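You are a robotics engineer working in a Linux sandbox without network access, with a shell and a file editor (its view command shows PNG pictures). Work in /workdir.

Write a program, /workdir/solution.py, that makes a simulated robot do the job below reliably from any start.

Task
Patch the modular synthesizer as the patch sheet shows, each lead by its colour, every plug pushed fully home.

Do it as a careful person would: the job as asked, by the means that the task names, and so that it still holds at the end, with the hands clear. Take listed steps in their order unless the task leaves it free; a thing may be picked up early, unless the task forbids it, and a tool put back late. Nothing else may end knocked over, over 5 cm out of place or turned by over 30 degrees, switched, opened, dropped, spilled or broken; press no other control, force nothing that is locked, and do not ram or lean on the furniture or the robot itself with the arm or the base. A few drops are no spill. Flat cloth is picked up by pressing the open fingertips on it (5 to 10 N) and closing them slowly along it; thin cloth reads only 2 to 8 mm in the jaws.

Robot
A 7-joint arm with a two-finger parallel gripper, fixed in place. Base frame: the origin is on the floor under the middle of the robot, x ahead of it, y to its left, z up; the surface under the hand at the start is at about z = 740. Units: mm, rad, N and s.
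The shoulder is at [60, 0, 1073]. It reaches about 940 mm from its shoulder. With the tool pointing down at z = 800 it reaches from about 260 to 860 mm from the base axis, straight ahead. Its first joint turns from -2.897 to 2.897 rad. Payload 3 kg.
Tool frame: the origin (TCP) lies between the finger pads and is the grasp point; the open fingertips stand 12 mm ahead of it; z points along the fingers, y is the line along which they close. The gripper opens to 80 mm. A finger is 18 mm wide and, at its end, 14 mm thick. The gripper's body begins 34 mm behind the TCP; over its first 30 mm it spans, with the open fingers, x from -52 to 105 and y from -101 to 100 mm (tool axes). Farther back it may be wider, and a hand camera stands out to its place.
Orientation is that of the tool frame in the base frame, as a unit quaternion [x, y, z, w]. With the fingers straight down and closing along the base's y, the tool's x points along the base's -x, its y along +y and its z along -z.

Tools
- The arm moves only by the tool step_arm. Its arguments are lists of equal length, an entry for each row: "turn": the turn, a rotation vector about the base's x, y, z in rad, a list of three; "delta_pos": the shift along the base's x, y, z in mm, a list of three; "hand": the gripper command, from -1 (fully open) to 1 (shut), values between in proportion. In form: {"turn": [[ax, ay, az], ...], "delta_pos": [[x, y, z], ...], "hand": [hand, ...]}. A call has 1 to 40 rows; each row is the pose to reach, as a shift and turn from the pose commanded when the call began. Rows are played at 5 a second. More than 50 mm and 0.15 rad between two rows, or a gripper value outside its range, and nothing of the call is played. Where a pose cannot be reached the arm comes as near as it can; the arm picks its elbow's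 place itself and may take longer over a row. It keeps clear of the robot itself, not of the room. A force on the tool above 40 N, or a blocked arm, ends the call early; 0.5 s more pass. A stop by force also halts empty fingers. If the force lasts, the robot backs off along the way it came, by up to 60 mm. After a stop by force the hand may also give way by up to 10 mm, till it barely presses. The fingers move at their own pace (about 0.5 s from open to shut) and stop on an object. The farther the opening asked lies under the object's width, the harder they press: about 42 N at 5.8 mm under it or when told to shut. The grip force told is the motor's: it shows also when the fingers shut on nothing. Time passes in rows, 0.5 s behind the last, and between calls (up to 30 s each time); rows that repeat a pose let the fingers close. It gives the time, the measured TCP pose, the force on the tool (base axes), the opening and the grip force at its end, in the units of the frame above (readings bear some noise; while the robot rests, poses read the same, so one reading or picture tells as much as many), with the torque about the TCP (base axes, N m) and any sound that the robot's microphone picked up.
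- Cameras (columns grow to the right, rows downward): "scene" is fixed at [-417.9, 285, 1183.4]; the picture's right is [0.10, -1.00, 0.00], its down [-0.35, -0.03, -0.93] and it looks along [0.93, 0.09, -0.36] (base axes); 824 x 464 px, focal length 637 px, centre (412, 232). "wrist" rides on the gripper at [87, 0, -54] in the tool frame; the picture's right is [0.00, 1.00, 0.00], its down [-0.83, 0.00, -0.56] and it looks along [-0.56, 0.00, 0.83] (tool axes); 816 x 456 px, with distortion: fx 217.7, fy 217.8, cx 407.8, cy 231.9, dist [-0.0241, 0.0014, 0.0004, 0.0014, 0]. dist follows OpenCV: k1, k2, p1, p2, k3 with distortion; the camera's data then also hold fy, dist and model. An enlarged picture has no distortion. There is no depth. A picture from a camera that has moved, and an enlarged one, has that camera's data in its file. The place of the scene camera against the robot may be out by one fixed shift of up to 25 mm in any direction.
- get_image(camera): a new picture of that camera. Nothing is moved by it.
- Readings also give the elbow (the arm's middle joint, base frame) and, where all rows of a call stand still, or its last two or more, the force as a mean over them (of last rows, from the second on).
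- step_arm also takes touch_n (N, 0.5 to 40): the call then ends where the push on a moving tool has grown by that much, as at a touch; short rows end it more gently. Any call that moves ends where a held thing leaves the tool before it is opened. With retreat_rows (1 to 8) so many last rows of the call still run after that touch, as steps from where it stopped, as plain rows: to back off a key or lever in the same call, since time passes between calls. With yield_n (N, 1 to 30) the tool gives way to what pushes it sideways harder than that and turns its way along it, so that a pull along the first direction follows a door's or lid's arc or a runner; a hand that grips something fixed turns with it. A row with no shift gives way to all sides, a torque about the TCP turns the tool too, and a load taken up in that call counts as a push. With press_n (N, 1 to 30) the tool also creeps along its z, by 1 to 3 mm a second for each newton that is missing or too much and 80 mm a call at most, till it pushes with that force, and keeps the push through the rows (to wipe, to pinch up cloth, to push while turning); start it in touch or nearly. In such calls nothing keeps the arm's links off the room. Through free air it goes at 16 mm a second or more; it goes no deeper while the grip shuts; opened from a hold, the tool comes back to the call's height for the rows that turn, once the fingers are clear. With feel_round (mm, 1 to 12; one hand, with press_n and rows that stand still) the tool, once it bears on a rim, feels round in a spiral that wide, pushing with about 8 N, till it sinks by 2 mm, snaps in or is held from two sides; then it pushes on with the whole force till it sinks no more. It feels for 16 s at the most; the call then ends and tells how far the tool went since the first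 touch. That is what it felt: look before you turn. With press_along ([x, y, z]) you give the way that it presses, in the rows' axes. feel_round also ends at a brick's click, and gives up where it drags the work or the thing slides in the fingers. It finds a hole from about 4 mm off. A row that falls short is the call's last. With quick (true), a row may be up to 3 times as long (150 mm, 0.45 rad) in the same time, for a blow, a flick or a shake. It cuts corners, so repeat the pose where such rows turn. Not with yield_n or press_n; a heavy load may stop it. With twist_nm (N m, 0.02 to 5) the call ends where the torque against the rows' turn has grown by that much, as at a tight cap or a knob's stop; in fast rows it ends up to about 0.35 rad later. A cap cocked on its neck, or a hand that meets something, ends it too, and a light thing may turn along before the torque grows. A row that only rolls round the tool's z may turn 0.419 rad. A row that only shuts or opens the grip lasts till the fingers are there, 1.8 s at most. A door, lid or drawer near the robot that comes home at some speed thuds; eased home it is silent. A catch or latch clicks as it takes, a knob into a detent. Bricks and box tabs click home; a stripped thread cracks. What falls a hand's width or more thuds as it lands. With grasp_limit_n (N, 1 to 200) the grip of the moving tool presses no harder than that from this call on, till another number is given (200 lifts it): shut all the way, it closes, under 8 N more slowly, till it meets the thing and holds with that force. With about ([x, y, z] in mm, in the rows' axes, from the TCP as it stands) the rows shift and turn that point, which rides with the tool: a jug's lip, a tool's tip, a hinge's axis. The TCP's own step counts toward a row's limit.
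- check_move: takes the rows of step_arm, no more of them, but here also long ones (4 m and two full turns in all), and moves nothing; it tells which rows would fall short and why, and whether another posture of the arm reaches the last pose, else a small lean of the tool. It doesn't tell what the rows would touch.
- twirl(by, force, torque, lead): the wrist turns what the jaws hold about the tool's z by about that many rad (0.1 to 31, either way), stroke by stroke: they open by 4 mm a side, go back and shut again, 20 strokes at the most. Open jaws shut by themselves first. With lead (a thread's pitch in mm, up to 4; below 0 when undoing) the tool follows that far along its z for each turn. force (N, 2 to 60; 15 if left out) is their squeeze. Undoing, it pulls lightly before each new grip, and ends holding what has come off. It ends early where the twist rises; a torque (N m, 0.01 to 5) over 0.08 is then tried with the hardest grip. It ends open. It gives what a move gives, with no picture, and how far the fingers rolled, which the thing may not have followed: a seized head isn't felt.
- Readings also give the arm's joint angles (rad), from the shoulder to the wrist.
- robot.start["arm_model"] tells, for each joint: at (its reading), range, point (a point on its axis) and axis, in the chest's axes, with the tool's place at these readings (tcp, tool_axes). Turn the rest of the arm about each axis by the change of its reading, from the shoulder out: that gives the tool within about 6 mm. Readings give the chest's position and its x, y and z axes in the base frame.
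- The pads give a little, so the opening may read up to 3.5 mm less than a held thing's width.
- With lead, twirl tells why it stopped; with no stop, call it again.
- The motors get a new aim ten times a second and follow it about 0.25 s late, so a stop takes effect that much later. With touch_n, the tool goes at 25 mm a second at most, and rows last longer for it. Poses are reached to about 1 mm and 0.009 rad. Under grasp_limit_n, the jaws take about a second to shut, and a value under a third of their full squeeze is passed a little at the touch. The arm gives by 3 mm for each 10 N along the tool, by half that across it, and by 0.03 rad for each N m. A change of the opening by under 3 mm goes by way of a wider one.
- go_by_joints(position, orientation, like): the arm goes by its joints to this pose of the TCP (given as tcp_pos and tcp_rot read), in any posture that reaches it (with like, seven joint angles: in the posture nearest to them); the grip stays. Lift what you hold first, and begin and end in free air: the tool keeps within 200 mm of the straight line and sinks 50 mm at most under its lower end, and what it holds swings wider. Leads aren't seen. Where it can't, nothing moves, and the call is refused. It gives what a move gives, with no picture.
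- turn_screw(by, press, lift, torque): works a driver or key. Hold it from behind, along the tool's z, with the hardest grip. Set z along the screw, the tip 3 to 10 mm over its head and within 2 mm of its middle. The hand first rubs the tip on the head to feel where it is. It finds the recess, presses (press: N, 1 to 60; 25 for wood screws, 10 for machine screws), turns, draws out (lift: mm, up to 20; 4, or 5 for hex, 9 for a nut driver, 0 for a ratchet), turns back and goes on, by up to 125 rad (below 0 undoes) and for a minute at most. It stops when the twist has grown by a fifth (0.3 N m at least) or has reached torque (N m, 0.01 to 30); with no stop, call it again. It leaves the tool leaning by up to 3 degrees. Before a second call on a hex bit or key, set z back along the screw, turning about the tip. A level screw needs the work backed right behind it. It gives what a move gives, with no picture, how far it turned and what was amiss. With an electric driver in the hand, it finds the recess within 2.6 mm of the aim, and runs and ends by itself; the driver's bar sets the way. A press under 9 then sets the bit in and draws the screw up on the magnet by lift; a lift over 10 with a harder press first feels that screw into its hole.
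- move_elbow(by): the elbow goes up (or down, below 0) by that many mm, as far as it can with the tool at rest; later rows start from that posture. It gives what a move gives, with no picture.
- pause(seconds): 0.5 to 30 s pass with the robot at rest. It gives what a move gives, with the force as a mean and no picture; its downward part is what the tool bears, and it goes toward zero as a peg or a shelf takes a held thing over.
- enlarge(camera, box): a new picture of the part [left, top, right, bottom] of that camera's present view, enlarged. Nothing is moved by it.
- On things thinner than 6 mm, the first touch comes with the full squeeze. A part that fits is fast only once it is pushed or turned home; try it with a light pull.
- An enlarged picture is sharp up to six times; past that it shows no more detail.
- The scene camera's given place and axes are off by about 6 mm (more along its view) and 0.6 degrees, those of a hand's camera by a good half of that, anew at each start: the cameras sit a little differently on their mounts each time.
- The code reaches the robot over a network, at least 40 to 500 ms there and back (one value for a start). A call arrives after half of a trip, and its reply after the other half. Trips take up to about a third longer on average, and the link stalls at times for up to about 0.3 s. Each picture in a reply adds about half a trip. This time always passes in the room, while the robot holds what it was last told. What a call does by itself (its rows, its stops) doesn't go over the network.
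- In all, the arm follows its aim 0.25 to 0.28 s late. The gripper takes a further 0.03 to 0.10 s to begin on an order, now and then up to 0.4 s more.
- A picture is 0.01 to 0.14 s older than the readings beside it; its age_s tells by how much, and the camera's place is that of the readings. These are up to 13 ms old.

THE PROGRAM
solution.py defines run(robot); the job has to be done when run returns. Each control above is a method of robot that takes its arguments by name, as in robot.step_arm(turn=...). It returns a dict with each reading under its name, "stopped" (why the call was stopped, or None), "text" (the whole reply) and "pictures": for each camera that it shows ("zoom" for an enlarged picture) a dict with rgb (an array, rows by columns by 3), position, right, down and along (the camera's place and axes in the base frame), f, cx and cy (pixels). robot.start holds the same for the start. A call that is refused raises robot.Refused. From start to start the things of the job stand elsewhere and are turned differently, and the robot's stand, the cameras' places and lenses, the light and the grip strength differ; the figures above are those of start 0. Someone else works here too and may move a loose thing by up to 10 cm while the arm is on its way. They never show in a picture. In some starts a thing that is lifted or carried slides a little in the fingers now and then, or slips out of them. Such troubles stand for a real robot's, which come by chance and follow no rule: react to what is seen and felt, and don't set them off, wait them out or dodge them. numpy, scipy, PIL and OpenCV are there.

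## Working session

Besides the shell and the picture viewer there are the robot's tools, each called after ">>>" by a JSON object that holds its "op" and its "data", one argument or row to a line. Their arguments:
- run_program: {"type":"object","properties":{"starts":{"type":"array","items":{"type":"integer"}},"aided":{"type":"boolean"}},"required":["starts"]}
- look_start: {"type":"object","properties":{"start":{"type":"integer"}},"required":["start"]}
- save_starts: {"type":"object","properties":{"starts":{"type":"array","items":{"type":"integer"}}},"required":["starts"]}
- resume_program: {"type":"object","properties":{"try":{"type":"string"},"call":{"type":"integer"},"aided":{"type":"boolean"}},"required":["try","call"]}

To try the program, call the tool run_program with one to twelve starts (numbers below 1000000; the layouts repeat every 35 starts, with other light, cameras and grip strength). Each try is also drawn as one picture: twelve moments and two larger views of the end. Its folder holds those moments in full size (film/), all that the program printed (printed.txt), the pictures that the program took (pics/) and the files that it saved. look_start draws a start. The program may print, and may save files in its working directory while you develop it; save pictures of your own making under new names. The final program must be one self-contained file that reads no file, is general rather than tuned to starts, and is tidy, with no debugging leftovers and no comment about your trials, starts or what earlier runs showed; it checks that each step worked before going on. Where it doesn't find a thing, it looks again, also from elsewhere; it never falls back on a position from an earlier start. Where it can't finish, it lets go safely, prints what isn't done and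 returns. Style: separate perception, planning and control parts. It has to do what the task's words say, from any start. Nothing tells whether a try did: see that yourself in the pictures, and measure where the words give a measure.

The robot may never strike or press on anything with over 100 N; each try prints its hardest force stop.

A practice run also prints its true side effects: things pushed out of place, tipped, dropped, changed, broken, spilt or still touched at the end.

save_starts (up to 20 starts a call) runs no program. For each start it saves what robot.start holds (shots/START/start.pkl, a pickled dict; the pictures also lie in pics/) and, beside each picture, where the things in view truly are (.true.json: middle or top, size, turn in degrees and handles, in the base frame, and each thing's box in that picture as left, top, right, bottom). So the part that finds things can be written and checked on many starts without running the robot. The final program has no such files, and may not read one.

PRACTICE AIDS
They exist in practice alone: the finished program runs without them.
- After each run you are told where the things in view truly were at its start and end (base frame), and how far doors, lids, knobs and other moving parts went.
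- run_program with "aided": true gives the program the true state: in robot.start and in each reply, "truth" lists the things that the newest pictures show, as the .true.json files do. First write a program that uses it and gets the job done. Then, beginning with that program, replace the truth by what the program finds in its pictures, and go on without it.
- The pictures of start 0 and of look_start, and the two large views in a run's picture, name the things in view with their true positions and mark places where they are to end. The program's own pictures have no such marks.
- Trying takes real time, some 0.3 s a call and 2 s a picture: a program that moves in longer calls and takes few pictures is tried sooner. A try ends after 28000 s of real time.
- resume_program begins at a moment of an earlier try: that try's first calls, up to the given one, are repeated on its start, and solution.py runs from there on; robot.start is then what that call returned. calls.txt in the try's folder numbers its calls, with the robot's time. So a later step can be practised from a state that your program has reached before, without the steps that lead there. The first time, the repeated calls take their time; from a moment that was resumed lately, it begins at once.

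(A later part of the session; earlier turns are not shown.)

```bash
cd /workdir; sed -n 262,284p src/q_job.py; cat src/p_arm.py src/p_eye.py src/k_room.py
```

```text
            self.failed = failed + [grasp.pose]
            self.travel(grasp.pose.shifted(UP * 30), grasp.opening)
            view = self.camera.close_up(plug.at(np.array([-10.0, 60.0])), 25)
            shades = [self.shade(each, colour) for each in views + [view]]
            plug = measure_loose(views + [view], shades, plug, self.room.floor(plug.middle))
            if plug_likeness(view, shades[-1], plug.middle[None], plug.axis[None])[0] < 0.4:
                raise Setback(f"the {colour} plug is not as it was seen")
            grasp = plan_grasp(self.room, plug, clutter, failed) or grasp
            if turning(self.arm.aim, grasp.pose) < 0.2:
                break
        self.failed = failed + [grasp.pose]
        self.close_on(grasp)
        self.failed, self.sightings[colour] = failed, []

    def close_on(self, grasp):
        """Lowers the open fingers round a plug, shuts them and lifts it."""
        arm = self.arm
        arm.go(grasp.pose.shifted(UP * 30), grasp.pose.shifted(UP * 18), step=15.0, opening=grasp.opening)
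        near, lowest = grasp.pose.shifted(UP * 6), grasp.pose.shifted(-UP * 3 * grasp.grounded)
        touched = arm.play(interpolate([arm.aim, near], 3.0, 0.1) + interpolate([near, lowest, lowest], 1.5, 0.1), touch_n=2.5)
        held = Plug(grasp.held.tip - (arm.pose.p[2] - grasp.pose.p[2]) * grasp.pose.R[2], grasp.held.axis)
        if touched and held.at(pinch_of(grasp.held))[2] > DEEPEST_PINCH + 1.0:
            arm.shift(UP * 30, step=15.0)

# ======================================================================================
# Control: the arm and its cameras
# ======================================================================================


class Setback(Exception):
    """A step did not work; the job goes on from a fresh look."""


class Arm:
    """Moves the tool to poses of the base frame and keeps the newest readings."""

    def __init__(self, robot):
        self.robot = robot
        self.snapped = False                # whether a plug was heard to snap home since this was last cleared
        self.note(robot.start)
        self.aim = self.pose
        self.opening = 0.0 if self.reading["finger_force"] > 3 else self.gap

    def note(self, reading):
        self.reading = reading
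        self.pose = Pose(np.array(reading["tcp_pos"], float), Rotation.from_quat(reading["tcp_rot"]).as_matrix())
        self.gap = reading["finger_gap"]
        self.force = np.array(reading["contact_force"], float)
        self.snapped |= "snap" in str(reading.get("heard"))

    def rows(self, poses):
        return dict(turn=[turn_between(self.aim.R, pose.R).tolist() for pose in poses],
                    delta_pos=[(pose.p - self.aim.p).tolist() for pose in poses],
                    hand=[float(np.clip(1 - self.opening / 40, -1, 1))] * len(poses))

    def call(self, control, **arguments):
        try:
            self.note(control(**arguments))
        except self.robot.Refused as refusal:
            raise Setback(f"a move was refused: {refusal}") from None

    def play(self, poses, **options):
        """Plays poses as rows. Gives None if all were played, else why the robot stopped."""
        for first in range(0, len(poses), 40):
            part = poses[first:first + 40]
            self.call(self.robot.step_arm, **self.rows(part), **options)
            if self.reading["stopped"]:
                self.aim = nearest_on_path([self.aim] + part, self.pose)
                return self.reading["stopped"]
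            if "out of reach" in self.reading["text"]:
                self.aim = self.pose
                return "a pose is out of reach"
            self.aim = part[-1]
        return None

    def move(self, *targets, step=45.0, spin=0.14, settle=0, opening=None, **options):
        """Goes through the targets along straight lines, in rows of at most `step` and `spin`."""
        if opening is not None:
            self.opening = opening
        poses = interpolate([self.aim, *targets], step, spin)
        return self.play(poses + poses[-1:] * settle, **options)

    def go(self, *targets, **options):
        """A move that has to be played to its end."""
        stopped = self.move(*targets, **options)
        if stopped:
            raise Setback(f"the arm was stopped: {stopped}")

    def shift(self, by, **options):
        self.go(self.aim.shifted(by), **options)

    def set_grip(self, opening, **options):
        self.opening = opening
        self.play([self.aim], **options)

    def elbow_aside(self):
        """How far the elbow has swung out of the upright plane through the shoulder and the wrist."""
        normal = unit(np.cross(UP, self.pose.out(WRIST_PLACE) - SHOULDER))
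        return abs((self.reading["elbow"] - SHOULDER) @ normal)

    def raise_elbow(self):
        """Keeps the elbow from drifting to one side, where the arm would run into its joints' limits."""
        if self.elbow_aside() > 90.0:
            self.call(self.robot.move_elbow, by=150.0)

    def go_home(self):
        """Goes up, and by the joints back to the posture of the start."""
        start = self.robot.start
        home = start["tcp_pos"] + UP * 60
        self.move(self.aim.shifted(UP * max(0.0, home[2] - self.aim.p[2])))
        self.call(self.robot.go_by_joints, position=home.tolist(), orientation=list(start["tcp_rot"]), like=list(start["joint angles"]))
        self.aim = self.pose


def nearest_on_path(path, pose):
    """Where a stopped call leaves the commanded pose: on its path if the tool is near that."""
    fine = [path[0]] + interpolate(path, 0.5, 0.004)
    misses = [np.linalg.norm(p.p - pose.p) + 100 * np.linalg.norm(p.R - pose.R) for p in fine]
    return fine[int(np.argmin(misses))] if min(misses) < 4 else pose


class Camera:
    """The hand camera."""

    def __init__(self, arm):
        self.arm = arm
        self.mount = np.zeros(6)
        self.lens = View(arm.robot.start["pictures"]["wrist"])
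        self.in_tool = Pose(arm.pose.into(self.lens.stated.p), arm.pose.R.T @ self.lens.stated.R)

    def picture(self):
        return View(self.arm.robot.get_image(camera="wrist")["pictures"]["wrist"], self.mount)

    def close_up(self, points, margin=8):
        """An enlarged picture that holds these points."""
        self.lens.stated = Pose(self.arm.pose.out(self.in_tool.p), self.arm.pose.R @ self.in_tool.R)
        self.lens.set_mount(self.mount)
        pixels = np.clip(self.lens.project(np.reshape(points, (-1, 3))), 0, self.lens.size)
        low, high = pixels.min(0) - margin, pixels.max(0) + margin
        size = self.lens.size * np.clip(np.max((high - low) / self.lens.size), 1 / 6, 1.0)
        corner = np.clip((low + high - size) / 2, 0, self.lens.size - size)
        box = [int(edge) for edge in (*corner, *(corner + size))]
        return View(self.arm.robot.enlarge(camera="wrist", box=box)["pictures"]["zoom"], self.mount)

    def tool_of(self, view):
        """The tool's pose when a picture was taken, as the camera's own place gives it."""
        return Pose.placing(self.in_tool.p, view.stated.p, view.stated.R @ self.in_tool.R.T)


# ======================================================================================
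# Planning: room for the hand
# ======================================================================================


def lattice(xs, ys, zs):
    return np.array(list(itertools.product(xs, ys, zs)), float)


def fingertips(opening):
    """The corners and edges of the fingers' ends, in the tool frame."""
    inner = opening / 2
    return lattice((-9, 0, 9), (-inner - 14, -inner - 7, -inner, inner, inner + 7, inner + 14), (FINGER_END,))


def hand_points(opening):
    """Points on the undersides of the fingers, the gripper, its camera and the wrist, in the tool frame."""
    flanks = [lattice((-9, 9), (-opening / 2 - out, opening / 2 + out), (z,)) for out, z in ((16, 0), (21, -14), (26, -28))]
    camera = [lattice((x,), (-15, -5, 5, 15), (z,)) for x, z in
              ((35, -66), (48, -66), (61, -66), (75, -61), (86, -54), (97, -47), (105, -58), (111, -72))]
    wrist = [60 * heading(angle) + UP * z for angle in np.arange(0, 6.2, np.pi / 6) for z in (-130, -190, -250)]
    return np.vstack([fingertips(opening), *flanks, *camera, wrist,
                      lattice((-20, -7, 7, 20), np.linspace(-102, 102, 21), (-34,)),
                      lattice((-22, 22), (-102, -60, 60, 102), (-65, -100)),
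                      lattice((-52, -40, -28), np.linspace(-30, 30, 6), (-50,))])


def box_distance(points, low, high):
    """The distance from an axis-parallel box; below zero inside it."""
    beyond = np.maximum(np.subtract(low, points), points - high)
    return np.linalg.norm(np.maximum(beyond, 0), axis=-1) + np.minimum(beyond.max(-1), 0)


class Room:
    """What is known to stand on and around the table."""

    def __init__(self, panel, sheet):
        self.panel, self.sheet = panel, sheet
        self.table = panel.p[2] - PANEL_HEIGHT
        self.plugged = {}                   # jack: colour of the plug in it
        self.others = cKDTree(np.full((1, 3), 1e5))

    def add_surfaces(self, points):
        """Takes as obstacles those surface points that are not the synthesizer's, the sheet's or the arm's."""
        unknown = (np.minimum(self.from_case(points), self.from_sheet(points)) > 22) & (np.linalg.norm(points[:, :2], axis=1) > 230)
        self.others = cKDTree(obstacle_columns(points[unknown], self.table))

    def from_case(self, points):
        local = np.abs(self.panel.into(points) + UP * 200) - UP * 200
        rim = CASE_HEIGHT - PANEL_HEIGHT
        return np.min([box_distance(local, [-99, -99, -200], [CASE_HALF[0], CASE_FRONT, 0]),
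                       box_distance(local, [CASE_HALF[0] - 14, -99, -200], [*CASE_HALF, rim]),
                       box_distance(local, [-99, PANEL_HALF_DEPTH, -200], [CASE_HALF[0], CASE_FRONT, rim])], axis=0)

    def from_sheet(self, points):
        top = SHEET_SIZE[1] * np.sin(SHEET_SLOPE)
        around = box_distance(self.sheet.into(points), [-SHEET_SIZE[0] / 2, 0, -200], [SHEET_SIZE[0] / 2, SHEET_STAND, top])
        return np.maximum(around, sheet_face(self.sheet).into(points)[..., 2]) - 3

    def distance(self, points, ignore=None):
        """How far points are from everything but the table, the loose leads and the plug in jack `ignore`."""
        local = self.panel.into(points)
        nearest = np.min([self.from_case(points), self.from_sheet(points), box_distance(local, *KNOB_STRIP),
                          self.others.query(points, distance_upper_bound=45.0)[0] - 3], axis=0)
        for jack in self.plugged.keys() - {ignore}:
            top = JACKS[jack] + UP * (PLUG_LENGTH - PIN_LENGTH)
            nearest = np.minimum(nearest, box_distance(local, JACKS[jack], top) - BARREL_RADIUS - 1)
        return np.minimum(nearest, 40.0)

    def clearance(self, poses, points, ignore=None):
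        """For each pose, the least distance that these points of the tool keep."""
        return self.distance(np.array([pose.out(points) for pose in poses]), ignore).min(1)

    def floor(self, point):
        """The height of what lies under a point: the panel or the table."""
        return self.panel.p[2] if np.all(np.abs(self.panel.into(point)[:2]) < CASE_HALF) else self.table

    def outward(self, point):
        """The way along which the hand can lie beside the nearest side of the case."""
        x, y, _ = self.panel.into(point)
        return self.panel.R @ ([np.sign(x), 0, 0] if abs(y) - CASE_HALF[1] > abs(x) - CASE_HALF[0] + 20 else [0, -1, 0])

    def hides(self, eye, point):
        return bool(self.distance(np.linspace(point + 4 * unit(eye - point), eye, 60)).min() < 0)


def strain(pose):
    """Zero where the arm reaches a pose with ease, also from above, and over 1 where it does not."""
    wrist = pose.out(WRIST_PLACE) - SHOULDER
    down = wrist @ pose.R[:, 2]
    stretch = np.hypot(np.sqrt(max(wrist @ wrist - down ** 2, 0.0)) - 88.0, down)
    roll = wrist_roll(pose)
    return max(0.0, (stretch - 690) / 30, (335 - np.linalg.norm(wrist[:2])) / 35,
               1 + (ROLL_RANGE[0] - roll) / 0.25, 1 + (roll - ROLL_RANGE[1]) / 0.25)


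def turning(start, end):
    return float(np.linalg.norm(lean_and_yaw(end) - lean_and_yaw(start)))


def route(room, start, end, points, anchor=None):
    """Waypoints from one pose in free air to another, on the first way that keeps these tool points clear.

    With an anchor, the way keeps as near to it as the lead in the hand needs.
    """
    def lifted(pose, height):
        place = pose.p + UP * max(0.0, room.panel.p[2] + height - pose.p[2])
        if anchor is not None:
            place += level(anchor - place) * max(0.0, np.linalg.norm(place - anchor) - max(SLACK_REACH, np.linalg.norm(pose.p - anchor))) * 1.2
        return Pose(place, pose.R)

    ways = []
    for height in (CRUISE, CRUISE + 60, CRUISE + 130):
        first, last = lifted(start, height), lifted(end, height)
        between = room.panel.into((first.p + last.p) / 2)
        hub = room.panel.out([np.clip(between[0], -200, 200), -70.0, between[2]])
        ways += [[first, last, end], [first, Pose(hub, first.R), Pose(hub, last.R), last, end]]
    need = min(12.0, room.clearance([start, end], points).min() - 1)
    easy, kept = max(1.0, strain(start), strain(end)), []
    for way in ways:
        rows = interpolate([start, *way], 20.0, 0.15)
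        kept.append(min(room.clearance(rows, points).min(), need + 10 * (easy + 0.1 - max(map(strain, rows)))))
        if kept[-1] >= need:
            return way
    return ways[int(np.argmax(kept))]


def viewpoints(room, target, start, facing=None):
    """Two poses side by side from which the hand camera looks down on a point of the table."""
    yaws = np.r_[yaw_of(start if facing is None else Pose(target, axes(-UP, facing))) + np.radians(np.arange(0, 360, 30))]
    points, options = hand_points(LOOKING_OPENING), []
    around = target + lattice((-25, 25), (-25, 25), (0,))
    around = np.vstack([target, around[room.distance(around) > 6]])
    for yaw, back in itertools.product(yaws, (30.0, 0.0, 75.0)):
        R = axes(-UP, heading(yaw))
        poses = [Pose(np.r_[target[:2], room.panel.p[2] + CRUISE] + R @ [-back, aside, 0], R) for aside in (-110, -50, 0, 50, 110)]
        hidden = [np.mean([room.hides(pose.out(CAMERA_PLACE), point) for point in around]) for pose in poses]
        costs = [6 * blind + 10 * (strain(pose) > 1) + 0.5 * strain(pose) + max(0.0, 20 - kept)
                 for pose, blind, kept in zip(poses, hidden, room.clearance(poses, points))]
        cost = 0.4 * angle_between(R[:, 0], heading(yaws[0])) + abs(back - 30) / 100
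        for first, second, extra in ((1, 3, 0.0), (0, 2, 0.3), (2, 4, 0.3)):
            options.append((cost + extra + costs[first] + costs[second], [poses[first], poses[second]]))
    return sorted(min(options, key=lambda option: option[0])[1], key=lambda pose: np.linalg.norm(pose.p - start.p))
```

```bash
cd /workdir; cat src/l_grasp.py src/a_geom.py
```

```text
# ======================================================================================
# Planning: grasps, the roll against the case, and laying a lead out
# ======================================================================================


@dataclass
class Grasp:
    pose: Pose
    opening: float
    held: Plug                  # the plug in the tool frame, once the jaws are shut
    grounded: bool              # whether the fingertips go down to what the plug lies on
    cost: float


def grasp_shape(plug, floor, place, width, twist, roll, pitch):
    """The grasp of a lying plug at `place`, tip towards the camera, with the hand so turned from plumb and square."""
    R = axes(-UP, turn(UP * twist) @ level(plug.axis)) @ turn([roll, 0, 0]) @ turn([0, pitch, 0])
    opening = width + 26 * abs(np.tan(twist))
    axis = unit((plug.axis @ R) * [1, 0, 1])
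    ahead = 3.0 - 12 * np.clip(axis[2], 0, 0.3)
    lowest = -(fingertips(opening) @ R[2]).min()
    deepest = (floor + lowest - plug.at(place)[2] + ahead * R[2, 0]) / -R[2, 2]
    depth = max(deepest, 6.5)
    behind = place - max(0.0, depth - 7.5) - 4 * abs(np.sin(twist))
    pinch = np.array([ahead, 0.0, depth])
    cost = (0.4 * max(0.0, depth - 8)) ** 2 + (twist / 0.6) ** 2 + (roll / 0.3) ** 2 + (pitch / 0.5) ** 2
    cost += ((GRIP_PLACES[0] - place) / 7) ** 2 + (GRIP_WIDTHS[0] - width) / 12
    return Grasp(Pose.placing(pinch, plug.at(behind), R), opening, Plug(pinch + behind * axis, axis), deepest > 4.5,
                 cost + 10 * max(0.0, -axis[2] - 0.1) + (np.inf if depth > DEEPEST_PINCH else 0.0))


def depth_of(held):
    """Where the pads pinch a held plug, as the tool's z."""
    return held.at(pinch_of(held))[2]


def clutter_cost(grasp, clutter, floor):
    """What it costs that other leads lie under the open fingers, hold them up, or lie between them and the plug."""
    inner = grasp.opening / 2
    local = grasp.pose.into(clutter.points)
    across = np.where(np.abs(local[:, 0]) < 10.5, np.abs(local[:, 1]), 0.0)
    under = (across > inner - 1) & (across < inner + 15.5)
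    swept = (across > BARREL_RADIUS + 1) & (across <= inner - 1)
    lift = floor + 2 * CABLE_RADIUS - grasp.pose.out(local * [1, 1, 0] + UP * FINGER_END)[:, 2]
    propping = under & (clutter.points[:, 2] < floor + 2 * CABLE_RADIUS) & (depth_of(grasp.held) + lift > DEEPEST_PINCH)
    behind = np.linspace(0.0, PLUG_LENGTH, 26)
    radii = np.select([behind < PIN_LENGTH, behind <= BARREL_END], [PIN_RADIUS, BARREL_RADIUS], TAIL_RADII[0])
    free = min((np.min(box_distance(grasp.pose.into(plug.at(behind)), [-9, -inner - 14, -99], [9, inner + 14, FINGER_END]) - radii)
                for plug in clutter.plugs), default=np.inf)
    return (2 * np.tanh(under.sum() / 40) + 5 * np.tanh(propping.sum() / 12) + 3 * np.tanh(swept.sum() / 40)
            + np.interp(free, (-4.5, -1.5, 2.0), (5.0, 0.8, 0.0)))


def plan_grasp(room, plug, clutter, failed):
    """The best grasp of a loose plug that leaves the hand room, or None. `failed` holds poses that did not work."""
    twists, rolls = (np.radians(sorted({*angles, *(-angle for angle in angles)})) for angles in ((0, 15, 30, 45), (0, 3, 5, 7, 9, 11)))
    floor, best = room.floor(plug.middle), None
    pitches = np.radians([-10, 0, 12, 22])
    shapes = [grasp_shape(plug, floor, *shape) for shape in itertools.product(GRIP_PLACES, GRIP_WIDTHS, twists, rolls, pitches)]
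    for grasp in sorted(shapes, key=lambda shape: shape.cost):
        limit = best.cost if best else np.inf
        if grasp.cost >= limit:
            break
        effort = strain(grasp.pose)
        grasp.cost += effort + clutter_cost(grasp, clutter, floor)
        for pose in failed:
            away = np.linalg.norm(pose.p - grasp.pose.p)
            grasp.cost += (away < 20) * (1 + 2 * (away + 25 * turning(pose, grasp.pose) < 6))
        if effort > 1 or grasp.cost >= limit:
            continue
        points = grasp.pose.out(hand_points(grasp.opening))
        points[:, 2] = np.maximum(points[:, 2], floor + 5)
        kept = room.distance(points).min()
        grasp.cost += 0.25 * max(0.0, 6 - kept)
        if kept >= 1.0 and grasp.cost < limit:
            best = grasp
    return best


def plan_laying(room, jack, clutter, failed):
    """Where to lay a plug down for an easy grasp, pointing away from the case and within its lead's reach of a jack."""
    places = [([side * x, y], [side, -0.8 * (y < -80)]) for side in (-1, 1) for x in (250, 275, 300) for y in (-90, -60, -30, 0)]
    places += [([x, -135], [0, -1]) for x in range(-160, 161, 40)]
    points, options = hand_points(LOOKING_OPENING), []
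    for place, way in places:
        middle, axis = room.panel.out([*place, BARREL_RADIUS - PANEL_HEIGHT]), room.panel.R @ unit([*way, 0])
        grasps = [Pose(middle + UP * 7, axes(-UP, turn(UP * twist) @ axis)) for twist in (-0.35, 0.0, 0.35)]
        away = np.linalg.norm(place - JACKS[jack, :2])
        cost = np.mean(40 - room.clearance(grasps, points)) / 10 + 3 * strain(grasps[1]) + abs(away - 180) / 80 + 5 * (away > 250)
        cost += 3 * np.tanh(np.exp(-np.sum((clutter - middle) ** 2, axis=1) / 35 ** 2).sum() / 15)
        cost += sum(np.linalg.norm(pose.p - middle) < 50 for pose in failed)
        options.append((cost, Plug(middle + PLUG_MIDDLE * axis, axis)))
    return min(options, key=lambda option: option[0])[1]


def dip_of(held):
    """How far a held plug points from the tool's x towards its z."""
    return float(np.arctan2(held.axis[2], held.axis[0]))


def pinch_of(held):
    """The middle of the part of a held plug's barrel that lies between the pads, as a distance from its tip."""
    behind = np.linspace(PIN_LENGTH, BARREL_END, 53)
    gaps = box_distance(held.at(behind) * [1, 0, 1], [-9, -1, -10], [9, 1, FINGER_END])
    return float(behind[gaps <= max(gaps.min(), 0.0)].mean())


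def roll_path(held, contact, inward):
    """Poses that stand a held plug upright about its tip, which rests at `contact` on a wall that it faces."""
    dip, reach = dip_of(held), pinch_of(held) + 1.0
    pinch, tilt = held.at(reach), np.clip(ROLL_START - dip, 0.0, 0.55)
    square = axes(-UP, inward)
    poses = []
    for share in np.linspace(0, 1, 16):
        angle = dip + tilt + share * (ROLL_END - dip - tilt)
        radius = reach - 2.5 * min(1.0, 1.75 * share)
        place = contact + radius * (UP * np.sin(angle) - inward * np.cos(angle))
        poses.append(Pose.placing(pinch, place, square @ turn([0, -tilt * (1 - share), 0])))
    return poses


def plan_roll(room, held, start, jack, anchor, tried):
    """The best place on the case to stand a held plug upright, with the lead's other end at `anchor`.

    Gives the contact and the way into the wall, both in the panel's frame.
    """
    walls = [([side * CASE_HALF[0], y, -6.0], [-side, 0.0, 0.0]) for side in (-1, 1) for y in (-45, -58, -30, -15, 0, 20)]
    walls += [([x, -CASE_FRONT, -6.0], [0.0, 1.0, 0.0]) for x in range(-140, 141, 35)]
    points, options = hand_points(12.0), []
    for index, (contact, inward) in enumerate(walls):
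        way = room.panel.R @ inward
        path = roll_path(held, room.panel.out(contact), way)
        poses = [path[0].shifted(-12 * way), *path[::3]]
        cost = 0.5 * max(0.0, 8 - room.clearance(poses, points).min()) + 10 * (strain(path[0]) > 1) + strain(path[0])
        cost += (np.linalg.norm(path[0].p - start.p) + 2 * np.linalg.norm(contact - JACKS[jack])) / 500 + 0.15 * turning(start, path[0])
        cost += 0.02 * (index % 6) + 1.5 * (inward[1] > 0) + sum(np.linalg.norm(contact - other) < 25 for other in tried)
        if anchor is not None:
            cost += max(0.0, np.linalg.norm(path[0].p - anchor) - SLACK_REACH) / 15
        options.append((cost, np.array(contact, float), np.array(inward)))
    return min(options, key=lambda option: option[0])[1:]


def plan_insertion(room, held, jack, start, tried=(), run_up=0.0):
    """The tool's pose that has a held plug home in a jack, with room for the fingers to open and to come from ahead."""
    points, options = hand_points(RELEASE_OPENING), []
    home = room.panel.out(JACKS[jack] - UP * PIN_LENGTH)
    for yaw in yaw_of(room.panel) + np.radians(np.arange(0, 360, 15)):
        pose = Pose.placing(held.tip, home, plumb(held, heading(yaw)))
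        kept = room.clearance([pose.shifted(heading(yaw) * ahead) for ahead in {0.0, run_up / 2, run_up}], points, jack).min()
        cost = max(0.0, 10 - kept) + 10 * (strain(pose) > 1) + strain(pose) + turning(start, pose)
        options.append((cost + 2 * sum(turning(other, pose) < 0.6 for other in tried), pose))
    return min(options, key=lambda option: option[0])[1]


def plan_peck(misses):
    """Where a hole most likely is, given where the tip met the panel instead.

    All are offsets from its supposed mouth, with x towards the camera and z up. A tip that meets
    the panel late is nearer to the camera than it seemed, by about as much.
    """
    spots = lattice(np.arange(-5.0, 5.1, 0.25), np.arange(-3.0, 3.1, 0.25), (0.0,))
    late = np.clip(-max(miss[2] for miss in misses) - 0.3, -2.0, 3.0) if misses else 0.0
    odds = (1 + ((spots[:, 0] + late) / 2.0) ** 2 + (spots[:, 1] / 1.3) ** 2) ** -2
    for miss in misses:
        odds *= 1 - 0.9 * np.exp(-(np.linalg.norm((spots - miss)[:, :2], axis=1) / 1.3) ** 3)
    nearness = np.exp(-np.sum((spots[:, None] - spots) ** 2, axis=-1) / 1.2 ** 2)
    return spots[np.argmax(nearness @ odds)]


def plumb(held, facing):
    """The tool's axes, with its x towards `facing`, that point a held plug straight down."""
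    return axes(-UP, facing) @ axes(held.axis, np.array([1.0, 0.0, 0.0])).T
"""Patches a modular synthesizer as its patch sheet shows.

Each plug is picked up from above, stood upright in a light grip by rolling its tip against the
synthesizer's case, and pushed into its jack under the eye of the hand camera.
Lengths are in mm, angles in rad and forces in N; places are in the robot's base frame.
"""
import contextlib
import itertools
from dataclasses import dataclass

import cv2
import numpy as np
from scipy import ndimage
from scipy.optimize import least_squares, minimize
from scipy.spatial import cKDTree
from scipy.spatial.transform import Rotation

# ======================================================================================
# The things and the hand
# ======================================================================================

UP = np.array([0.0, 0.0, 1.0])
TABLE_GUESS = 740.0
SHOULDER = np.array([60.0, 0.0, 1073.0])
ROLL_RANGE = (-2.0, 3.57)
FINGER_END = 12.0
CAMERA_PLACE, WRIST_PLACE = np.array([87.0, 0.0, -54.0]), np.array([0.0, 0.0, -207.0])

# Lead colours: hue and its half range in degrees, and the least saturation.
COLOURS = {"blue": (221.0, 22.0, 0.38), "red": (2.0, 11.0, 0.42), "green": (128.0, 35.0, 0.27),
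           "orange": (25.0, 11.0, 0.55), "purple": (276.0, 26.0, 0.26)}

# Plug: distances from its tip, and radii.
PIN_LENGTH, PLUG_MIDDLE, BARREL_END, PLUG_LENGTH = 14.0, 27.0, 40.0, 50.0
PIN_RADIUS, BARREL_RADIUS, TAIL_RADII, CABLE_RADIUS = 1.75, 5.45, (3.8, 2.6), 2.1
CREASES = ((BARREL_END, 3.8, 0.9), (PLUG_LENGTH, 2.0, 0.5))     # the dark joints at both ends of the tail: place, radius, width

# Synthesizer, in its own frame: x along the modules, y to the back, z up from the panel.
MODULES, ROWS = 5, 3
MODULE_PITCH = 66.04
MODULE_SHADES = (0.75, 0.3, 0.72, 0.66, 0.3)
PANEL_HALF_DEPTH = 64.25
ROW_PLACES = ((-17.0, 12.0), (17.0, -16.0), (-17.0, -44.0))
JACKS = np.array([[(m - 2) * MODULE_PITCH + x, y, 0.0] for m in range(MODULES) for x, y in ROW_PLACES])
CASE_HALF = np.array([179.0, 73.0])
CASE_FRONT, PANEL_HEIGHT, CASE_HEIGHT = 69.0, 52.0, 56.0
KNOB_STRIP = ([-160.0, 27.0, 0.0], [160.0, 43.0, 5.0])

# Patch sheet, in its own frame: x along its foot, y up its slope. Its diagram is the panel, enlarged.
SHEET_SIZE, SHEET_SLOPE, SHEET_STAND = (420.0, 306.0), np.radians(60.0), 200.0
SHEET_JACKS = 1.18 * JACKS + [0.0, 218.4, 0.0]
SHEET_BARS = np.array([[-170.0, 127.0 - 25.55 * line, 0.0] for line in range(5)])

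# Handling.
CRUISE = 150.0                              # the tool's height over the panel between places
LOOKING_OPENING, RELEASE_OPENING = 22.0, 20.0
GRIP_PLACES = (34.5, 28.0, 22.0)            # where the pads may pinch a plug, from its tip; the best first
GRIP_WIDTHS = (22.0, 18.0)                  # how far the jaws may be open as they come down round it
DEEPEST_PINCH = 11.2                        # how near the fingers' end its axis may lie, as the tool's z
UPRIGHT_TIP = 41.0                          # how far the tip of a plug taken upright is ahead of the tool
HOME_GAP = 2.5                              # how far a barrel that is home may seem to stand off the panel
LIGHT_GRIP, HARD_GRIP = 6.0, 200.0
ROLL_START, ROLL_END = np.radians([12.0, 85.0])
SLACK_REACH = 270.0                         # how far apart a lead's ends can be without pulling
LEAD_LENGTH = 450.0                         # from tip to tip
HANGING_LENGTH = 350.0                      # from the hand that holds one plug upright down to the other's tip
EASY_GRASP = 1.5                            # the cost up to which a grasp is taken without looking for another

# ======================================================================================
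# Geometry
# ======================================================================================


def unit(v):
    v = np.asarray(v, float)
    return v / max(np.linalg.norm(v), 1e-9)


def level(v):
    """The horizontal direction of v."""
    return unit([v[0], v[1], 0.0])


def heading(angle):
    return np.array([np.cos(angle), np.sin(angle), 0.0])


def turn(vector):
    return Rotation.from_rotvec(vector).as_matrix()


def turn_between(start, end):
    return Rotation.from_matrix(end @ start.T).as_rotvec()


def angle_between(a, b):
    return float(np.arccos(np.clip(unit(a) @ unit(b), -1.0, 1.0)))


def axes(z, x):
    """The rotation whose z axis is z and whose x axis is as near to x as can be."""
    z = unit(z)
    x = unit(x - z * (x @ z))
    return np.column_stack([x, np.cross(z, x), z])


@dataclass
class Pose:
    p: np.ndarray
    R: np.ndarray

    def out(self, local):
        """Base coordinates of points given in this frame."""
        return np.asarray(local, float) @ self.R.T + self.p

    def into(self, points):
        """This frame's coordinates of points given in the base frame."""
        return (np.asarray(points, float) - self.p) @ self.R

    def shifted(self, by):
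        return Pose(self.p + by, self.R)

    @staticmethod
    def placing(local, at, R):
        """The pose with axes R that puts its point `local` at `at`."""
        return Pose(at - R @ np.asarray(local, float), R)


def wrist_roll(pose):
    """How far the tool is turned from having its camera towards the shoulder, within the wrist's range."""
    return lean_and_yaw(pose)[2] - np.pi - bearing(pose.p)


def bearing(point):
    return float(np.arctan2(point[1] - SHOULDER[1], point[0] - SHOULDER[0]))


def lean_and_yaw(pose):
    """A tool pose's lean from straight down (a level rotation vector) and its unwound yaw."""
    normal = np.cross(-UP, pose.R[:, 2])
    lean = unit(normal) * angle_between(-UP, pose.R[:, 2])
    x = turn(-lean) @ pose.R[:, 0]
    cut = bearing(pose.p) + sum(ROLL_RANGE) / 2
    return np.array([lean[0], lean[1], cut + (np.arctan2(x[1], x[0]) - cut) % (2 * np.pi)])



def interpolate(poses, step, spin):
    """Rows along straight lines through the poses, turning the way that the wrist allows."""
    rows = []
    for start, end in zip(poses, poses[1:]):
        first, last = lean_and_yaw(start), lean_and_yaw(end)
        shift, change = end.p - start.p, last - first
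        count = int(max(1, np.ceil(np.linalg.norm(shift) / step), np.ceil(np.linalg.norm(change) / spin)))
        for k in range(1, count + 1):
            *lean, yaw = first + change * k / count
            rows.append(Pose(start.p + shift * k / count, turn([*lean, 0.0]) @ axes(-UP, heading(yaw))))
    return rows
```

```bash
cd /workdir; cat src/b_view.py src/e_room.py; sed -n 1,400p src/d_plug.py
```

```text
# ======================================================================================
# Perception: pictures
# ======================================================================================


class View:
    """A picture with its camera. `mount` corrects the camera's stated place (shift, turn)."""

    def __init__(self, picture, mount=None):
        self.rgb = picture["rgb"]
        stated = np.column_stack([picture["right"], picture["down"], picture["along"]])
        self.stated = Pose(np.array(picture["position"], float), Rotation.from_matrix(stated).as_matrix())
        self.focal = np.array([picture["f"], picture.get("fy", picture["f"])], float)
        self.centre = np.array([picture["cx"], picture["cy"]], float) - 0.5
        self.dist = np.array(picture.get("dist", np.zeros(5)), float)
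        self.size = np.array(self.rgb.shape[1::-1])
        self.set_mount(np.zeros(6) if mount is None else mount)

    def set_mount(self, mount):
        self.pose = Pose(self.stated.out(mount[:3]), self.stated.R @ turn(mount[3:]))

    def project(self, points):
        """Pixels of points; those behind or far beside the camera land outside the picture."""
        local = self.pose.into(points)
        depth = np.maximum(local[..., 2], 1e-3)
        x, y = local[..., 0] / depth, local[..., 1] / depth
        r2 = np.minimum(x * x + y * y, 9.0)
        k1, k2, p1, p2, k3 = self.dist
        gain = 1 + r2 * (k1 + r2 * (k2 + r2 * k3))
        xy = np.clip(x * y, -9.0, 9.0)
        bent = np.stack([x * gain + 2 * p1 * xy + p2 * (r2 + 2 * np.minimum(x * x, 9.0)),
                         y * gain + 2 * p2 * xy + p1 * (r2 + 2 * np.minimum(y * y, 9.0))], -1)
        return np.clip(bent * self.focal + self.centre, -1e4, 1e4)

    def rays(self, pixels):
        pixels = np.asarray(pixels, float)
        matrix = np.array([[self.focal[0], 0, self.centre[0]], [0, self.focal[1], self.centre[1]], [0, 0, 1]])
        flat = cv2.undistortPoints(pixels.reshape(-1, 1, 2), matrix, self.dist).reshape(pixels.shape)
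        rays = np.concatenate([flat, np.ones(flat.shape[:-1] + (1,))], -1) @ self.pose.R.T
        return rays / np.linalg.norm(rays, axis=-1, keepdims=True)

    def on_plane(self, pixels, point, normal=UP):
        rays = self.rays(pixels)
        return self.pose.p + rays * (((point - self.pose.p) @ normal) / (rays @ normal))[..., None]

    def shows(self, pixels, margin=0):
        return np.all((pixels >= margin) & (pixels <= self.size - 1 - margin), axis=-1)

    def scale(self, points):
        """Pixels per mm at these points."""
        return self.focal[0] / np.maximum(self.pose.into(points)[..., 2], 1.0)

    def sample(self, image, points, outside=0):
        """Values of an image of this view at the pixels of points."""
        return pick(image, self.project(points), outside)


def pick(image, pixels, outside=0):
    """Interpolated values of an image at pixels of any shape (..., 2)."""
    flat = pixels.reshape(-1, 2).astype(np.float32)
    count = len(flat)
    block = np.zeros((-(-count // 1024) * 1024, 2), np.float32)
    block[:count] = flat
    values = cv2.remap(image, block.reshape(-1, 1024, 2), None, cv2.INTER_LINEAR,
                       borderMode=cv2.BORDER_CONSTANT, borderValue=(outside,) * 4)
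    return values.reshape((-1,) + image.shape[2:])[:count].reshape(pixels.shape[:-1] + image.shape[2:])


def plane_grid(pose, half_x, half_y, step):
    """Points of a frame's xy plane, as rows along y and columns along x."""
    xs = np.arange(-round(half_x / step), round(half_x / step) + 1) * step
    ys = np.arange(-round(half_y / step), round(half_y / step) + 1) * step
    x, y = np.meshgrid(xs, ys)
    return pose.out(np.stack([x, y, np.zeros_like(x)], -1))


def grey(rgb):
    return cv2.cvtColor(rgb, cv2.COLOR_RGB2GRAY).astype(np.float32)



def colour_map(rgb, gains, colour):
    """How much each pixel looks like this lead, from 0 to 1."""
    balanced = cv2.GaussianBlur(rgb.astype(np.float32), (0, 0), 0.6) * gains.astype(np.float32)
    red, green, blue = cv2.split(balanced)
    top = np.maximum(np.maximum(red, green), blue)
    saturation = (top - np.minimum(np.minimum(red, green), blue)) / (top + 8)
    hue = np.degrees(np.arctan2(0.866 * (green - blue), red - (green + blue) / 2))
    own_hue, hue_range, least = COLOURS[colour]
    off = np.abs((hue - own_hue + 180) % 360 - 180)
    return np.clip((saturation - least) / 0.2 + 0.5, 0, 1) * np.clip((hue_range - off) / 5 + 0.5, 0, 1)


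# ======================================================================================
# Perception: what else stands around
# ======================================================================================


def surface_points(reference, others):
    """Points of the surfaces in a picture, matched in pictures from a few centimetres beside it."""
    lens = np.array([[reference.focal[0], 0, reference.centre[0]], [0, reference.focal[1], reference.centre[1]], [0, 0, 1]])
    size = tuple(int(n) for n in reference.size)

    def detail(view):
        shades = np.log(grey(cv2.undistort(view.rgb, lens, view.dist)) + 20)
        return cv2.GaussianBlur(shades, (0, 0), 0.8) - cv2.GaussianBlur(shades, (0, 0), 3.0)

    def mean(image):
        return cv2.blur(image, (9, 9))

    own = detail(reference)
    energy = mean(own * own) + 1e-5
    nearness = np.linspace(0.0, 1 / 170, 80)
    scores = np.ones((len(nearness),) + own.shape, np.float32) * 2
    for other in others:
        theirs = detail(other)
        R, shift = other.pose.R.T @ reference.pose.R, other.pose.into(reference.pose.p)
        for layer, near in zip(scores, nearness):
            warp = lens @ (R + near * np.outer(shift, UP)) @ np.linalg.inv(lens)
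            moved = cv2.warpPerspective(theirs, warp, size, flags=cv2.INTER_LINEAR | cv2.WARP_INVERSE_MAP)
            np.minimum(layer, mean(own * moved) / np.sqrt(energy * (mean(moved * moved) + 1e-5)), out=layer)
    best = scores.argmax(0)
    rows, cols = np.nonzero((scores.max(0) > 0.75) & (best > 8) & (best < len(nearness) - 1))
    best, curves = best[rows, cols], scores[:, rows, cols]
    three = [np.take_along_axis(curves, best[None] + k, 0)[0] for k in (-1, 0, 1)]
    rivals = np.where(np.abs(np.arange(len(nearness))[:, None] - best) > 4, curves, -1).max(0)
    depth = 1 / ((best + peak_offset(three)) * nearness[1])
    rays = np.column_stack([cols, rows, np.ones_like(cols)]) @ np.linalg.inv(lens).T
    return reference.pose.out(rays * depth[:, None])[three[1] - rivals > 0.2]


def obstacle_columns(points, table):
    """Points that fill the space under clusters of surface points. Tall ones count as walls, without gaps."""
    cell = 6.0
    points = points[(points[:, 2] > table + 22) & (points[:, 2] < table + 260)]
    points = points[cKDTree(points).query_ball_point(points, 12.0, return_length=True) >= 25]
    cells, members, counts = np.unique(np.round(points[:, :2] / cell), axis=0, return_inverse=True, return_counts=True)
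    tops = [(place * cell, np.percentile(points[members.ravel() == index, 2], 75))
            for index, place in enumerate(cells) if counts[index] >= 4]
    posts = np.reshape([place for place, top in tops if top > table + 100], (-1, 2))
    posts = posts[np.unique(np.round(posts / 30), axis=0, return_index=True)[1]]
    spans = [np.linspace(posts[first], posts[second], 25) for first, second in cKDTree(posts).query_pairs(170.0)]
    tops += [(place * cell, np.inf) for place in np.unique(np.round(np.reshape(spans, (-1, 2)) / cell), axis=0)]
    columns = [[*place, height] for place, top in tops
               for height in np.arange(top if top < table + 130 else table + 450, table, -cell)]
    return np.array(columns + [[1e5] * 3])

# ======================================================================================
# Perception: plugs
# ======================================================================================


@dataclass
class Plug:
    tip: np.ndarray
    axis: np.ndarray            # the way the pin points
    support: float = 0.0        # the share of its outline that the pictures show

    def at(self, behind):
        """Points of the axis so far behind the tip."""
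        return self.tip - np.multiply.outer(behind, self.axis)

    @property
    def middle(self):
        return self.at(PLUG_MIDDLE)

    def out_of(self, pose):
        return Plug(pose.out(self.tip), pose.R @ self.axis, self.support)

    def within(self, pose):
        return Plug(pose.into(self.tip), self.axis @ pose.R, self.support)


@dataclass
class Clutter:
    """What lies about a plug: points of leads, and other plugs."""
    points: np.ndarray
    plugs: list


def plug_outline(plug, eye):
    """The plug's outline seen from `eye`: points, points just outside them, and their part's name."""
    towards = eye - plug.middle
    near = unit(towards - plug.axis * (towards @ plug.axis))
    side = np.cross(plug.axis, near)
    distance = towards @ near
    points, outside, parts = [], [], []

    def flank(part, behind, radius):
        lean = np.clip(radius / distance, -1, 1) * np.ones_like(behind)
        for sign in (-1, 1):
            out = np.outer(lean, near) + np.outer(sign * np.sqrt(1 - lean ** 2), side)
            points.append(plug.at(behind) + out * np.reshape(radius, (-1, 1)))
            outside.append(out)
            parts.extend([part] * len(behind))

    def rim(part, behind, radius, way, angles):
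        centre = plug.at(behind)
        view = unit(eye - centre)
        tilt = way * view @ plug.axis
        bulge = -np.sign(tilt) * near
        points.append(centre + radius * (np.outer(np.cos(angles), bulge) + np.outer(np.sin(angles), side)))
        ahead = unit(way * plug.axis - view * tilt)
        out = np.outer(np.cos(angles), ahead) + np.outer(abs(tilt) * np.sin(angles), side)
        outside.append(out / np.linalg.norm(out, axis=1, keepdims=True))
        parts.extend([part] * len(angles))

    def crease(behind, radius, angles):
        if unit(plug.at(behind) - eye) @ plug.axis > -0.05:
            seen = "crease"
        else:
            seen = "hidden"
        points.append(plug.at(behind) + radius * (np.outer(np.cos(angles), near) + np.outer(np.sin(angles), side)))
        outside.append(np.outer(np.cos(angles), plug.axis) + np.outer(0.6 * np.sin(angles), side))
        parts.extend([seen] * len(angles))

    flank("barrel", np.linspace(PIN_LENGTH + 1.5, BARREL_END - 1.5, 24), BARREL_RADIUS)
    flank("tail", np.linspace(BARREL_END + 3, PLUG_LENGTH - 1.5, 4), np.interp(np.linspace(3, 8.5, 4), (0, 10), TAIL_RADII))
    flank("pin", np.linspace(2.5, 9.0, 6), PIN_RADIUS)
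    rim("front", PIN_LENGTH + 0.1, BARREL_RADIUS - 0.3, 1, np.radians([-58, -50, -42, -34, -27, 27, 34, 42, 50, 58]))
    rim("back", BARREL_END - 0.1, BARREL_RADIUS - 0.3, -1, np.radians([-62, -55, 55, 62]))
    for behind, radius, _ in CREASES:
        crease(behind, radius, np.radians(np.linspace(-28, 28, 7)))
    return np.vstack(points), np.vstack(outside), np.array(parts)


def find_edges(view, shade, plug, reach):
    """Searches across the expected outline, by colour, or within a short reach by contrast.

    Gives the edges' pixels, the outline's normals there, and how clear each edge is.
    """
    points, outside, parts = plug_outline(plug, view.pose.p)
    pixels = view.project(points)
    normals = view.project(points + 0.1 * outside) - pixels
    normals /= np.linalg.norm(normals, axis=1, keepdims=True) + 1e-9
    scale = float(view.scale(plug.middle))
    span = max(reach * scale, 1.6)
    offsets = np.arange(-np.ceil(span * 2), np.ceil(span * 2) + 1) / 2
    line = pixels[:, None] + offsets[None, :, None] * normals[:, None]
    step = normals[:, None]
    metal, creased = parts == "pin", parts == "crease"
    wide = max(1.0, 0.4 * scale)
    fall = pick(shade, line - wide * step) - pick(shade, line + wide * step)
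    if reach > 1.0:
        strength = np.where(metal[:, None], 0.0, fall) / 0.3
    else:
        image = view.rgb.astype(np.float32)
        strength = np.linalg.norm(pick(image, line + 0.8 * step) - pick(image, line - 0.8 * step), axis=-1)
        coloured = pick(shade, pixels - max(2.0, 1.2 * scale) * normals) - pick(shade, pixels + max(2.0, 1.2 * scale) * normals)
        strength *= (metal | (coloured > 0.3))[:, None] / 14.0
    if creased.any():
        across = max(1.2, 0.55 * scale) * step[creased]
        before, at, after = (np.log(pick(view.rgb, line[creased] + k * across).max(-1) + 8.0) for k in (-1, 0, 1))
        strength[creased] = ((before + after) / 2 - at) / 0.03
    strength = ndimage.gaussian_filter1d(strength, 1.0, axis=1) * (1 - 0.4 * (offsets / offsets[-1]) ** 2)
    best = np.clip(strength.argmax(1), 1, len(offsets) - 2)
    rows = np.arange(len(best))
    left, peak, right = (strength[rows, best + k] for k in (-1, 0, 1))
    shift = offsets[best] + 0.25 * (left - right) / np.minimum(left - 2 * peak + right, -1e-6)
    clear = (peak > 1) & (peak >= left) & (peak >= right) & view.shows(pixels, span + 2)
    return pixels + np.where(clear, shift, 0.0)[:, None] * normals, normals, clear & (parts != "hidden")


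def fit_plug(views, shades, plug, prior, reaches=(4.0, 2.5, 1.5, 0.7, 0.4)):
    """Fits the plug's outline to the pictures; `prior` gives further residuals of a pose."""
    for reach in reaches:
        edges = [find_edges(view, shade, plug, reach) for view, shade in zip(views, shades)]
        across = axes(plug.axis, np.roll(plug.axis, 1) + [0.3, -0.2, 0.1])[:, :2]
        start = plug

        def moved(x):
            axis = unit(start.axis + across @ x[3:] / 20)
            return Plug(start.middle + x[:3] + axis * PLUG_MIDDLE, axis)

        def misses(trial):
            return np.concatenate([((view.project(plug_outline(trial, view.pose.p)[0]) - pixels) * normals).sum(1)[clear]
                                   / view.scale(start.middle) for view, (pixels, normals, clear) in zip(views, edges)])

        fit = least_squares(lambda x: np.r_[misses(moved(x)), prior(moved(x)), 0.003 * x], np.zeros(5),
                            loss="soft_l1", f_scale=reach / 6, max_nfev=8)
        plug = moved(fit.x)
    showing = sum(np.sum(plug_outline(plug, view.pose.p)[2] != "hidden") for view in views)
    plug.support = float(np.sum(np.abs(misses(plug)) < 0.45) / showing)
    return plug



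def plug_likeness(view, shade, middles, ways):
    """How well plugs with these middles and axes would explain a colour map: up to 1."""
    side = np.cross(ways, view.pose.p - middles)
    side /= np.linalg.norm(side, axis=-1, keepdims=True) + 1e-9

    def coloured(along, across):
        places = np.array(list(itertools.product(along, across)), float)
        points = middles[:, None] + places[:, :1] * ways[:, None] + places[:, 1:] * side[:, None]
        return view.sample(shade, points).mean(1)

    barrel, tail = coloured((-11, -5, 5, 11), (-3.5, 0, 3.5)), coloured((-17, -21, -26), (0,))
    beside = 0.7 * coloured((-9, 0, 9), (-8, 8)) + 0.3 * coloured((-22,), (-6.5, 6.5))
    return barrel * (0.65 + 0.35 * tail) - 0.8 * beside - 0.6 * coloured((19, 24), (0,))


def best_two(values):
    """The second best of what several views say, so that two agree and the rest may be blind."""
    return np.sort(values, axis=0)[-min(2, len(values))]


def colour_seeds(views, shades, table, around, reach, heights):
    """Points near `around` where two views show a spot of colour as wide as a plug, the fullest first."""
    seeds, fullness = [], []
    for height in heights:
        grid = plane_grid(flat_pose(around[0], around[1], table + height, 0.0), reach, reach, 2.0)
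        plans = [view.sample(shade, grid) for view, shade in zip(views, shades)]
        full = best_two([cv2.GaussianBlur(plan, (0, 0), 1.5) - 0.6 * cv2.GaussianBlur(plan, (0, 0), 6.0) for plan in plans])
        seeds.append(grid[full > 0.33])
        fullness.append(full[full > 0.33])
    return np.vstack(seeds)[np.argsort(-np.concatenate(fullness))]


def spot_plugs(views, shades, seeds, floor):
    """Rough poses of loose plugs with their middles at seeds; `floor` gives the height under a point."""
    ways = np.array([heading(yaw) * np.cos(dip) - UP * np.sin(dip)
                     for dip in np.radians([-30, -15, 0, 15, 30, 50, 72]) for yaw in np.radians(np.arange(0, 360, 12))])
    above = np.repeat([seed[2] - floor(seed) for seed in seeds], len(ways))
    middles, ways = np.repeat(seeds, len(ways), axis=0), np.tile(ways, (len(seeds), 1))
    hovering = above + np.minimum(25 * ways[:, 2], -16 * ways[:, 2]) - 5.5
    middles, ways, hovering = middles[hovering > -7], ways[hovering > -7], hovering[hovering > -7]
    if not len(middles):
        return []
    scores = best_two([plug_likeness(view, shade, middles, ways) for view, shade in zip(views, shades)])
    scores -= 0.1 * np.abs(ways[:, 2]) + np.clip(hovering / 100, 0, 0.15)
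    pixels = [view.project(middles) for view in views]
    plugs = []
    while scores.max() > 0.45 and len(plugs) < 4:
        best = scores.argmax()
        plugs.append(Plug(middles[best] + ways[best] * PLUG_MIDDLE, ways[best]))
        for view, seen in zip(views, pixels):
            line = view.project(plugs[-1].at(np.linspace(10, 48, 12)))
            scores[cKDTree(line).query(seen)[0] < 6 * view.scale(middles[best])] = 0
    return plugs


def measure_loose(views, shades, plug, floor):
    """Refines a loose plug's pose; it does not sink into what it lies on, and is inclined to rest on it."""
    def resting(trial):
        above = trial.at(np.array([PIN_LENGTH, BARREL_END]))[:, 2] - floor - BARREL_RADIUS
        return np.r_[10 * np.minimum(above, 0.0), 0.7 * np.tanh(above / 1.5)]

    return fit_plug(views, shades, plug, resting)


def lead_points(views, shades, table, around, reach, heights, step):
    """Points near `around` where two views show a lead."""
    grids = np.array([plane_grid(flat_pose(around[0], around[1], table + height, 0.0), reach, reach, step) for height in heights])
    return grids[best_two([view.sample(shade, grids) for view, shade in zip(views, shades)]) > 0.5]


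def without(view, shade, plug):
    """A colour map with this plug rubbed out."""
    points, outside, _ = plug_outline(plug, view.pose.p)
    return cv2.fillConvexPoly(shade.copy(), cv2.convexHull(view.project(points + 1.2 * outside).round().astype(np.int32)), 0.0)


def seated_gap(view, shade, mouth):
    """How far the barrel of a plug in the jack at `mouth` is from the panel; None if no such plug shows."""
    near = level(view.pose.p - mouth)
    heights = np.arange(-8.0, 34.0, 0.25)

    def coloured(ahead, aside):
        return view.sample(shade, mouth + ahead * near + np.outer(aside, np.cross(UP, near))[:, None] + np.outer(heights, UP))

    face, beside = coloured(BARREL_RADIUS - 0.7, (-2.0, 0.0, 2.0)).mean(0), coloured(0.0, (-8.5, 8.5)).min(0)
    gaps = np.arange(-2.0, PIN_LENGTH, 0.25)
    foot = [face[np.abs(heights - gap - 2) < 2].mean() - face[np.abs(heights - gap + 2) < 2].mean() for gap in gaps]
    body = [(face - beside)[np.abs(heights - gap - 10) < 10].mean() for gap in gaps]
    best = int(np.argmax(np.add(foot, body)))
    return float(gaps[best]) if foot[best] > 0.55 and body[best] > 0.6 else None


def spot_held(view, shade, tool, guess):
    """The rough pose of the plug between the jaws, in the tool frame, from where its colour ends and from its creases."""
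    eye, aside = tool.into(view.pose.p) * [1, 0, 1], np.arange(-10.0, 10.1, 0.25)
    sights = np.arange(-30.0, 42.0, 0.1) / 110 + np.radians(45)

    def rays(angles):
        return np.stack([-np.sin(angles), 0 * angles, np.cos(angles)], -1)

    def sight_of(points):
        return np.arctan2(eye[0] - points[:, 0], points[:, 2] - eye[2])

    strip = tool.out(eye + 110 * rays(sights)[:, None] + np.outer(aside, [0, 1, 0]))
    colour = view.sample(shade, strip)
    middle = max(aside[np.abs(aside) < 3], key=lambda y: colour.sum(0) @ np.interp(np.abs(aside - y), (4, 7, 9), (1, -1, 0)))
    core, wide = (np.abs(aside - middle) < half for half in (0.9, 4.0))
    line, full = colour[:, core].mean(1), ndimage.uniform_filter1d(colour[:, wide].mean(1), 81, origin=-40)
    starts = (np.roll(line, -8) - np.roll(line, 8)) * full
    front = 8 + np.argmax(ndimage.uniform_filter1d(starts, 17)[8:-8])
    if starts[front] < 0.4:
        return None
    light = ndimage.gaussian_filter1d(np.log(view.sample(view.rgb, strip[:, core]).max(-1) + 8.0).mean(1), 1.0)

    dips, ranges = (grid.ravel() for grid in np.meshgrid(np.radians(np.arange(-40, 125, 0.5)), np.arange(75.0, 140.0, 1.5)))
    ways, near = rays(dips - np.pi / 2), rays(dips - np.pi)
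    from_behind = ways @ rays(sights[front]) > 0
    edge = eye + ranges[:, None] * rays(sights[front]) + [0, middle, 0]
    tips = edge + PIN_LENGTH * ways - np.where(from_behind, BARREL_RADIUS - 0.5, PIN_RADIUS)[:, None] * near
    middles = tips - PLUG_MIDDLE * ways
    scores = plug_likeness(view, shade, tool.out(middles), ways @ tool.R.T)
    for behind, radius, width in CREASES:
        span = round(width / 0.1)
        valley = (np.roll(light, span) + np.roll(light, -span)) / 2 - light
        points = tips - behind * ways + radius * near
        visible = np.sum((points - eye) * ways, axis=1) > -5
        scores += visible * 0.35 * (np.tanh(np.interp(sight_of(points), sights, valley) / 0.1) - 0.3)
    scores -= 0.1 * np.min([box_distance(tips - behind * ways, [-9, -9, -10], [9, 9, FINGER_END]) for behind in (15, 27, 39)], axis=0).clip(0)
    surprise = 0.03 * np.linalg.norm(middles - guess.middle, axis=1) + 0.8 * np.linalg.norm(ways - guess.axis, axis=1)
    best = np.argmax(scores - np.where(from_behind, 0.4, 1.0) * surprise)
    return Plug(tips[best], ways[best])


def measure_held(view, shade, tool, guess):
    """The plug between the jaws, in the tool frame, or None if the picture shows none there."""
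    def refined(rough):
        def between_jaws(trial):
            held = trial.within(tool)
            return np.r_[30 * held.axis[1], 0.02 * (held.middle - rough.middle), 0.6 * (held.axis - rough.axis)]

        if rough.axis[2] < 0.7:
            return Plug(rough.tip, rough.axis, 0.4)
        return fit_plug([view], [shade], rough.out_of(tool), between_jaws, (1.2, 0.9, 0.7, 0.5, 0.4)).within(tool)

    spotted = spot_held(view, shade, tool, guess)
    options = [refined(spotted)] if spotted else []
    if guess.axis[2] >= 0.7:
        options.append(refined(guess))
    return max((plug for plug in options if plug.support > 0.25), key=lambda plug: plug.support, default=None)
```

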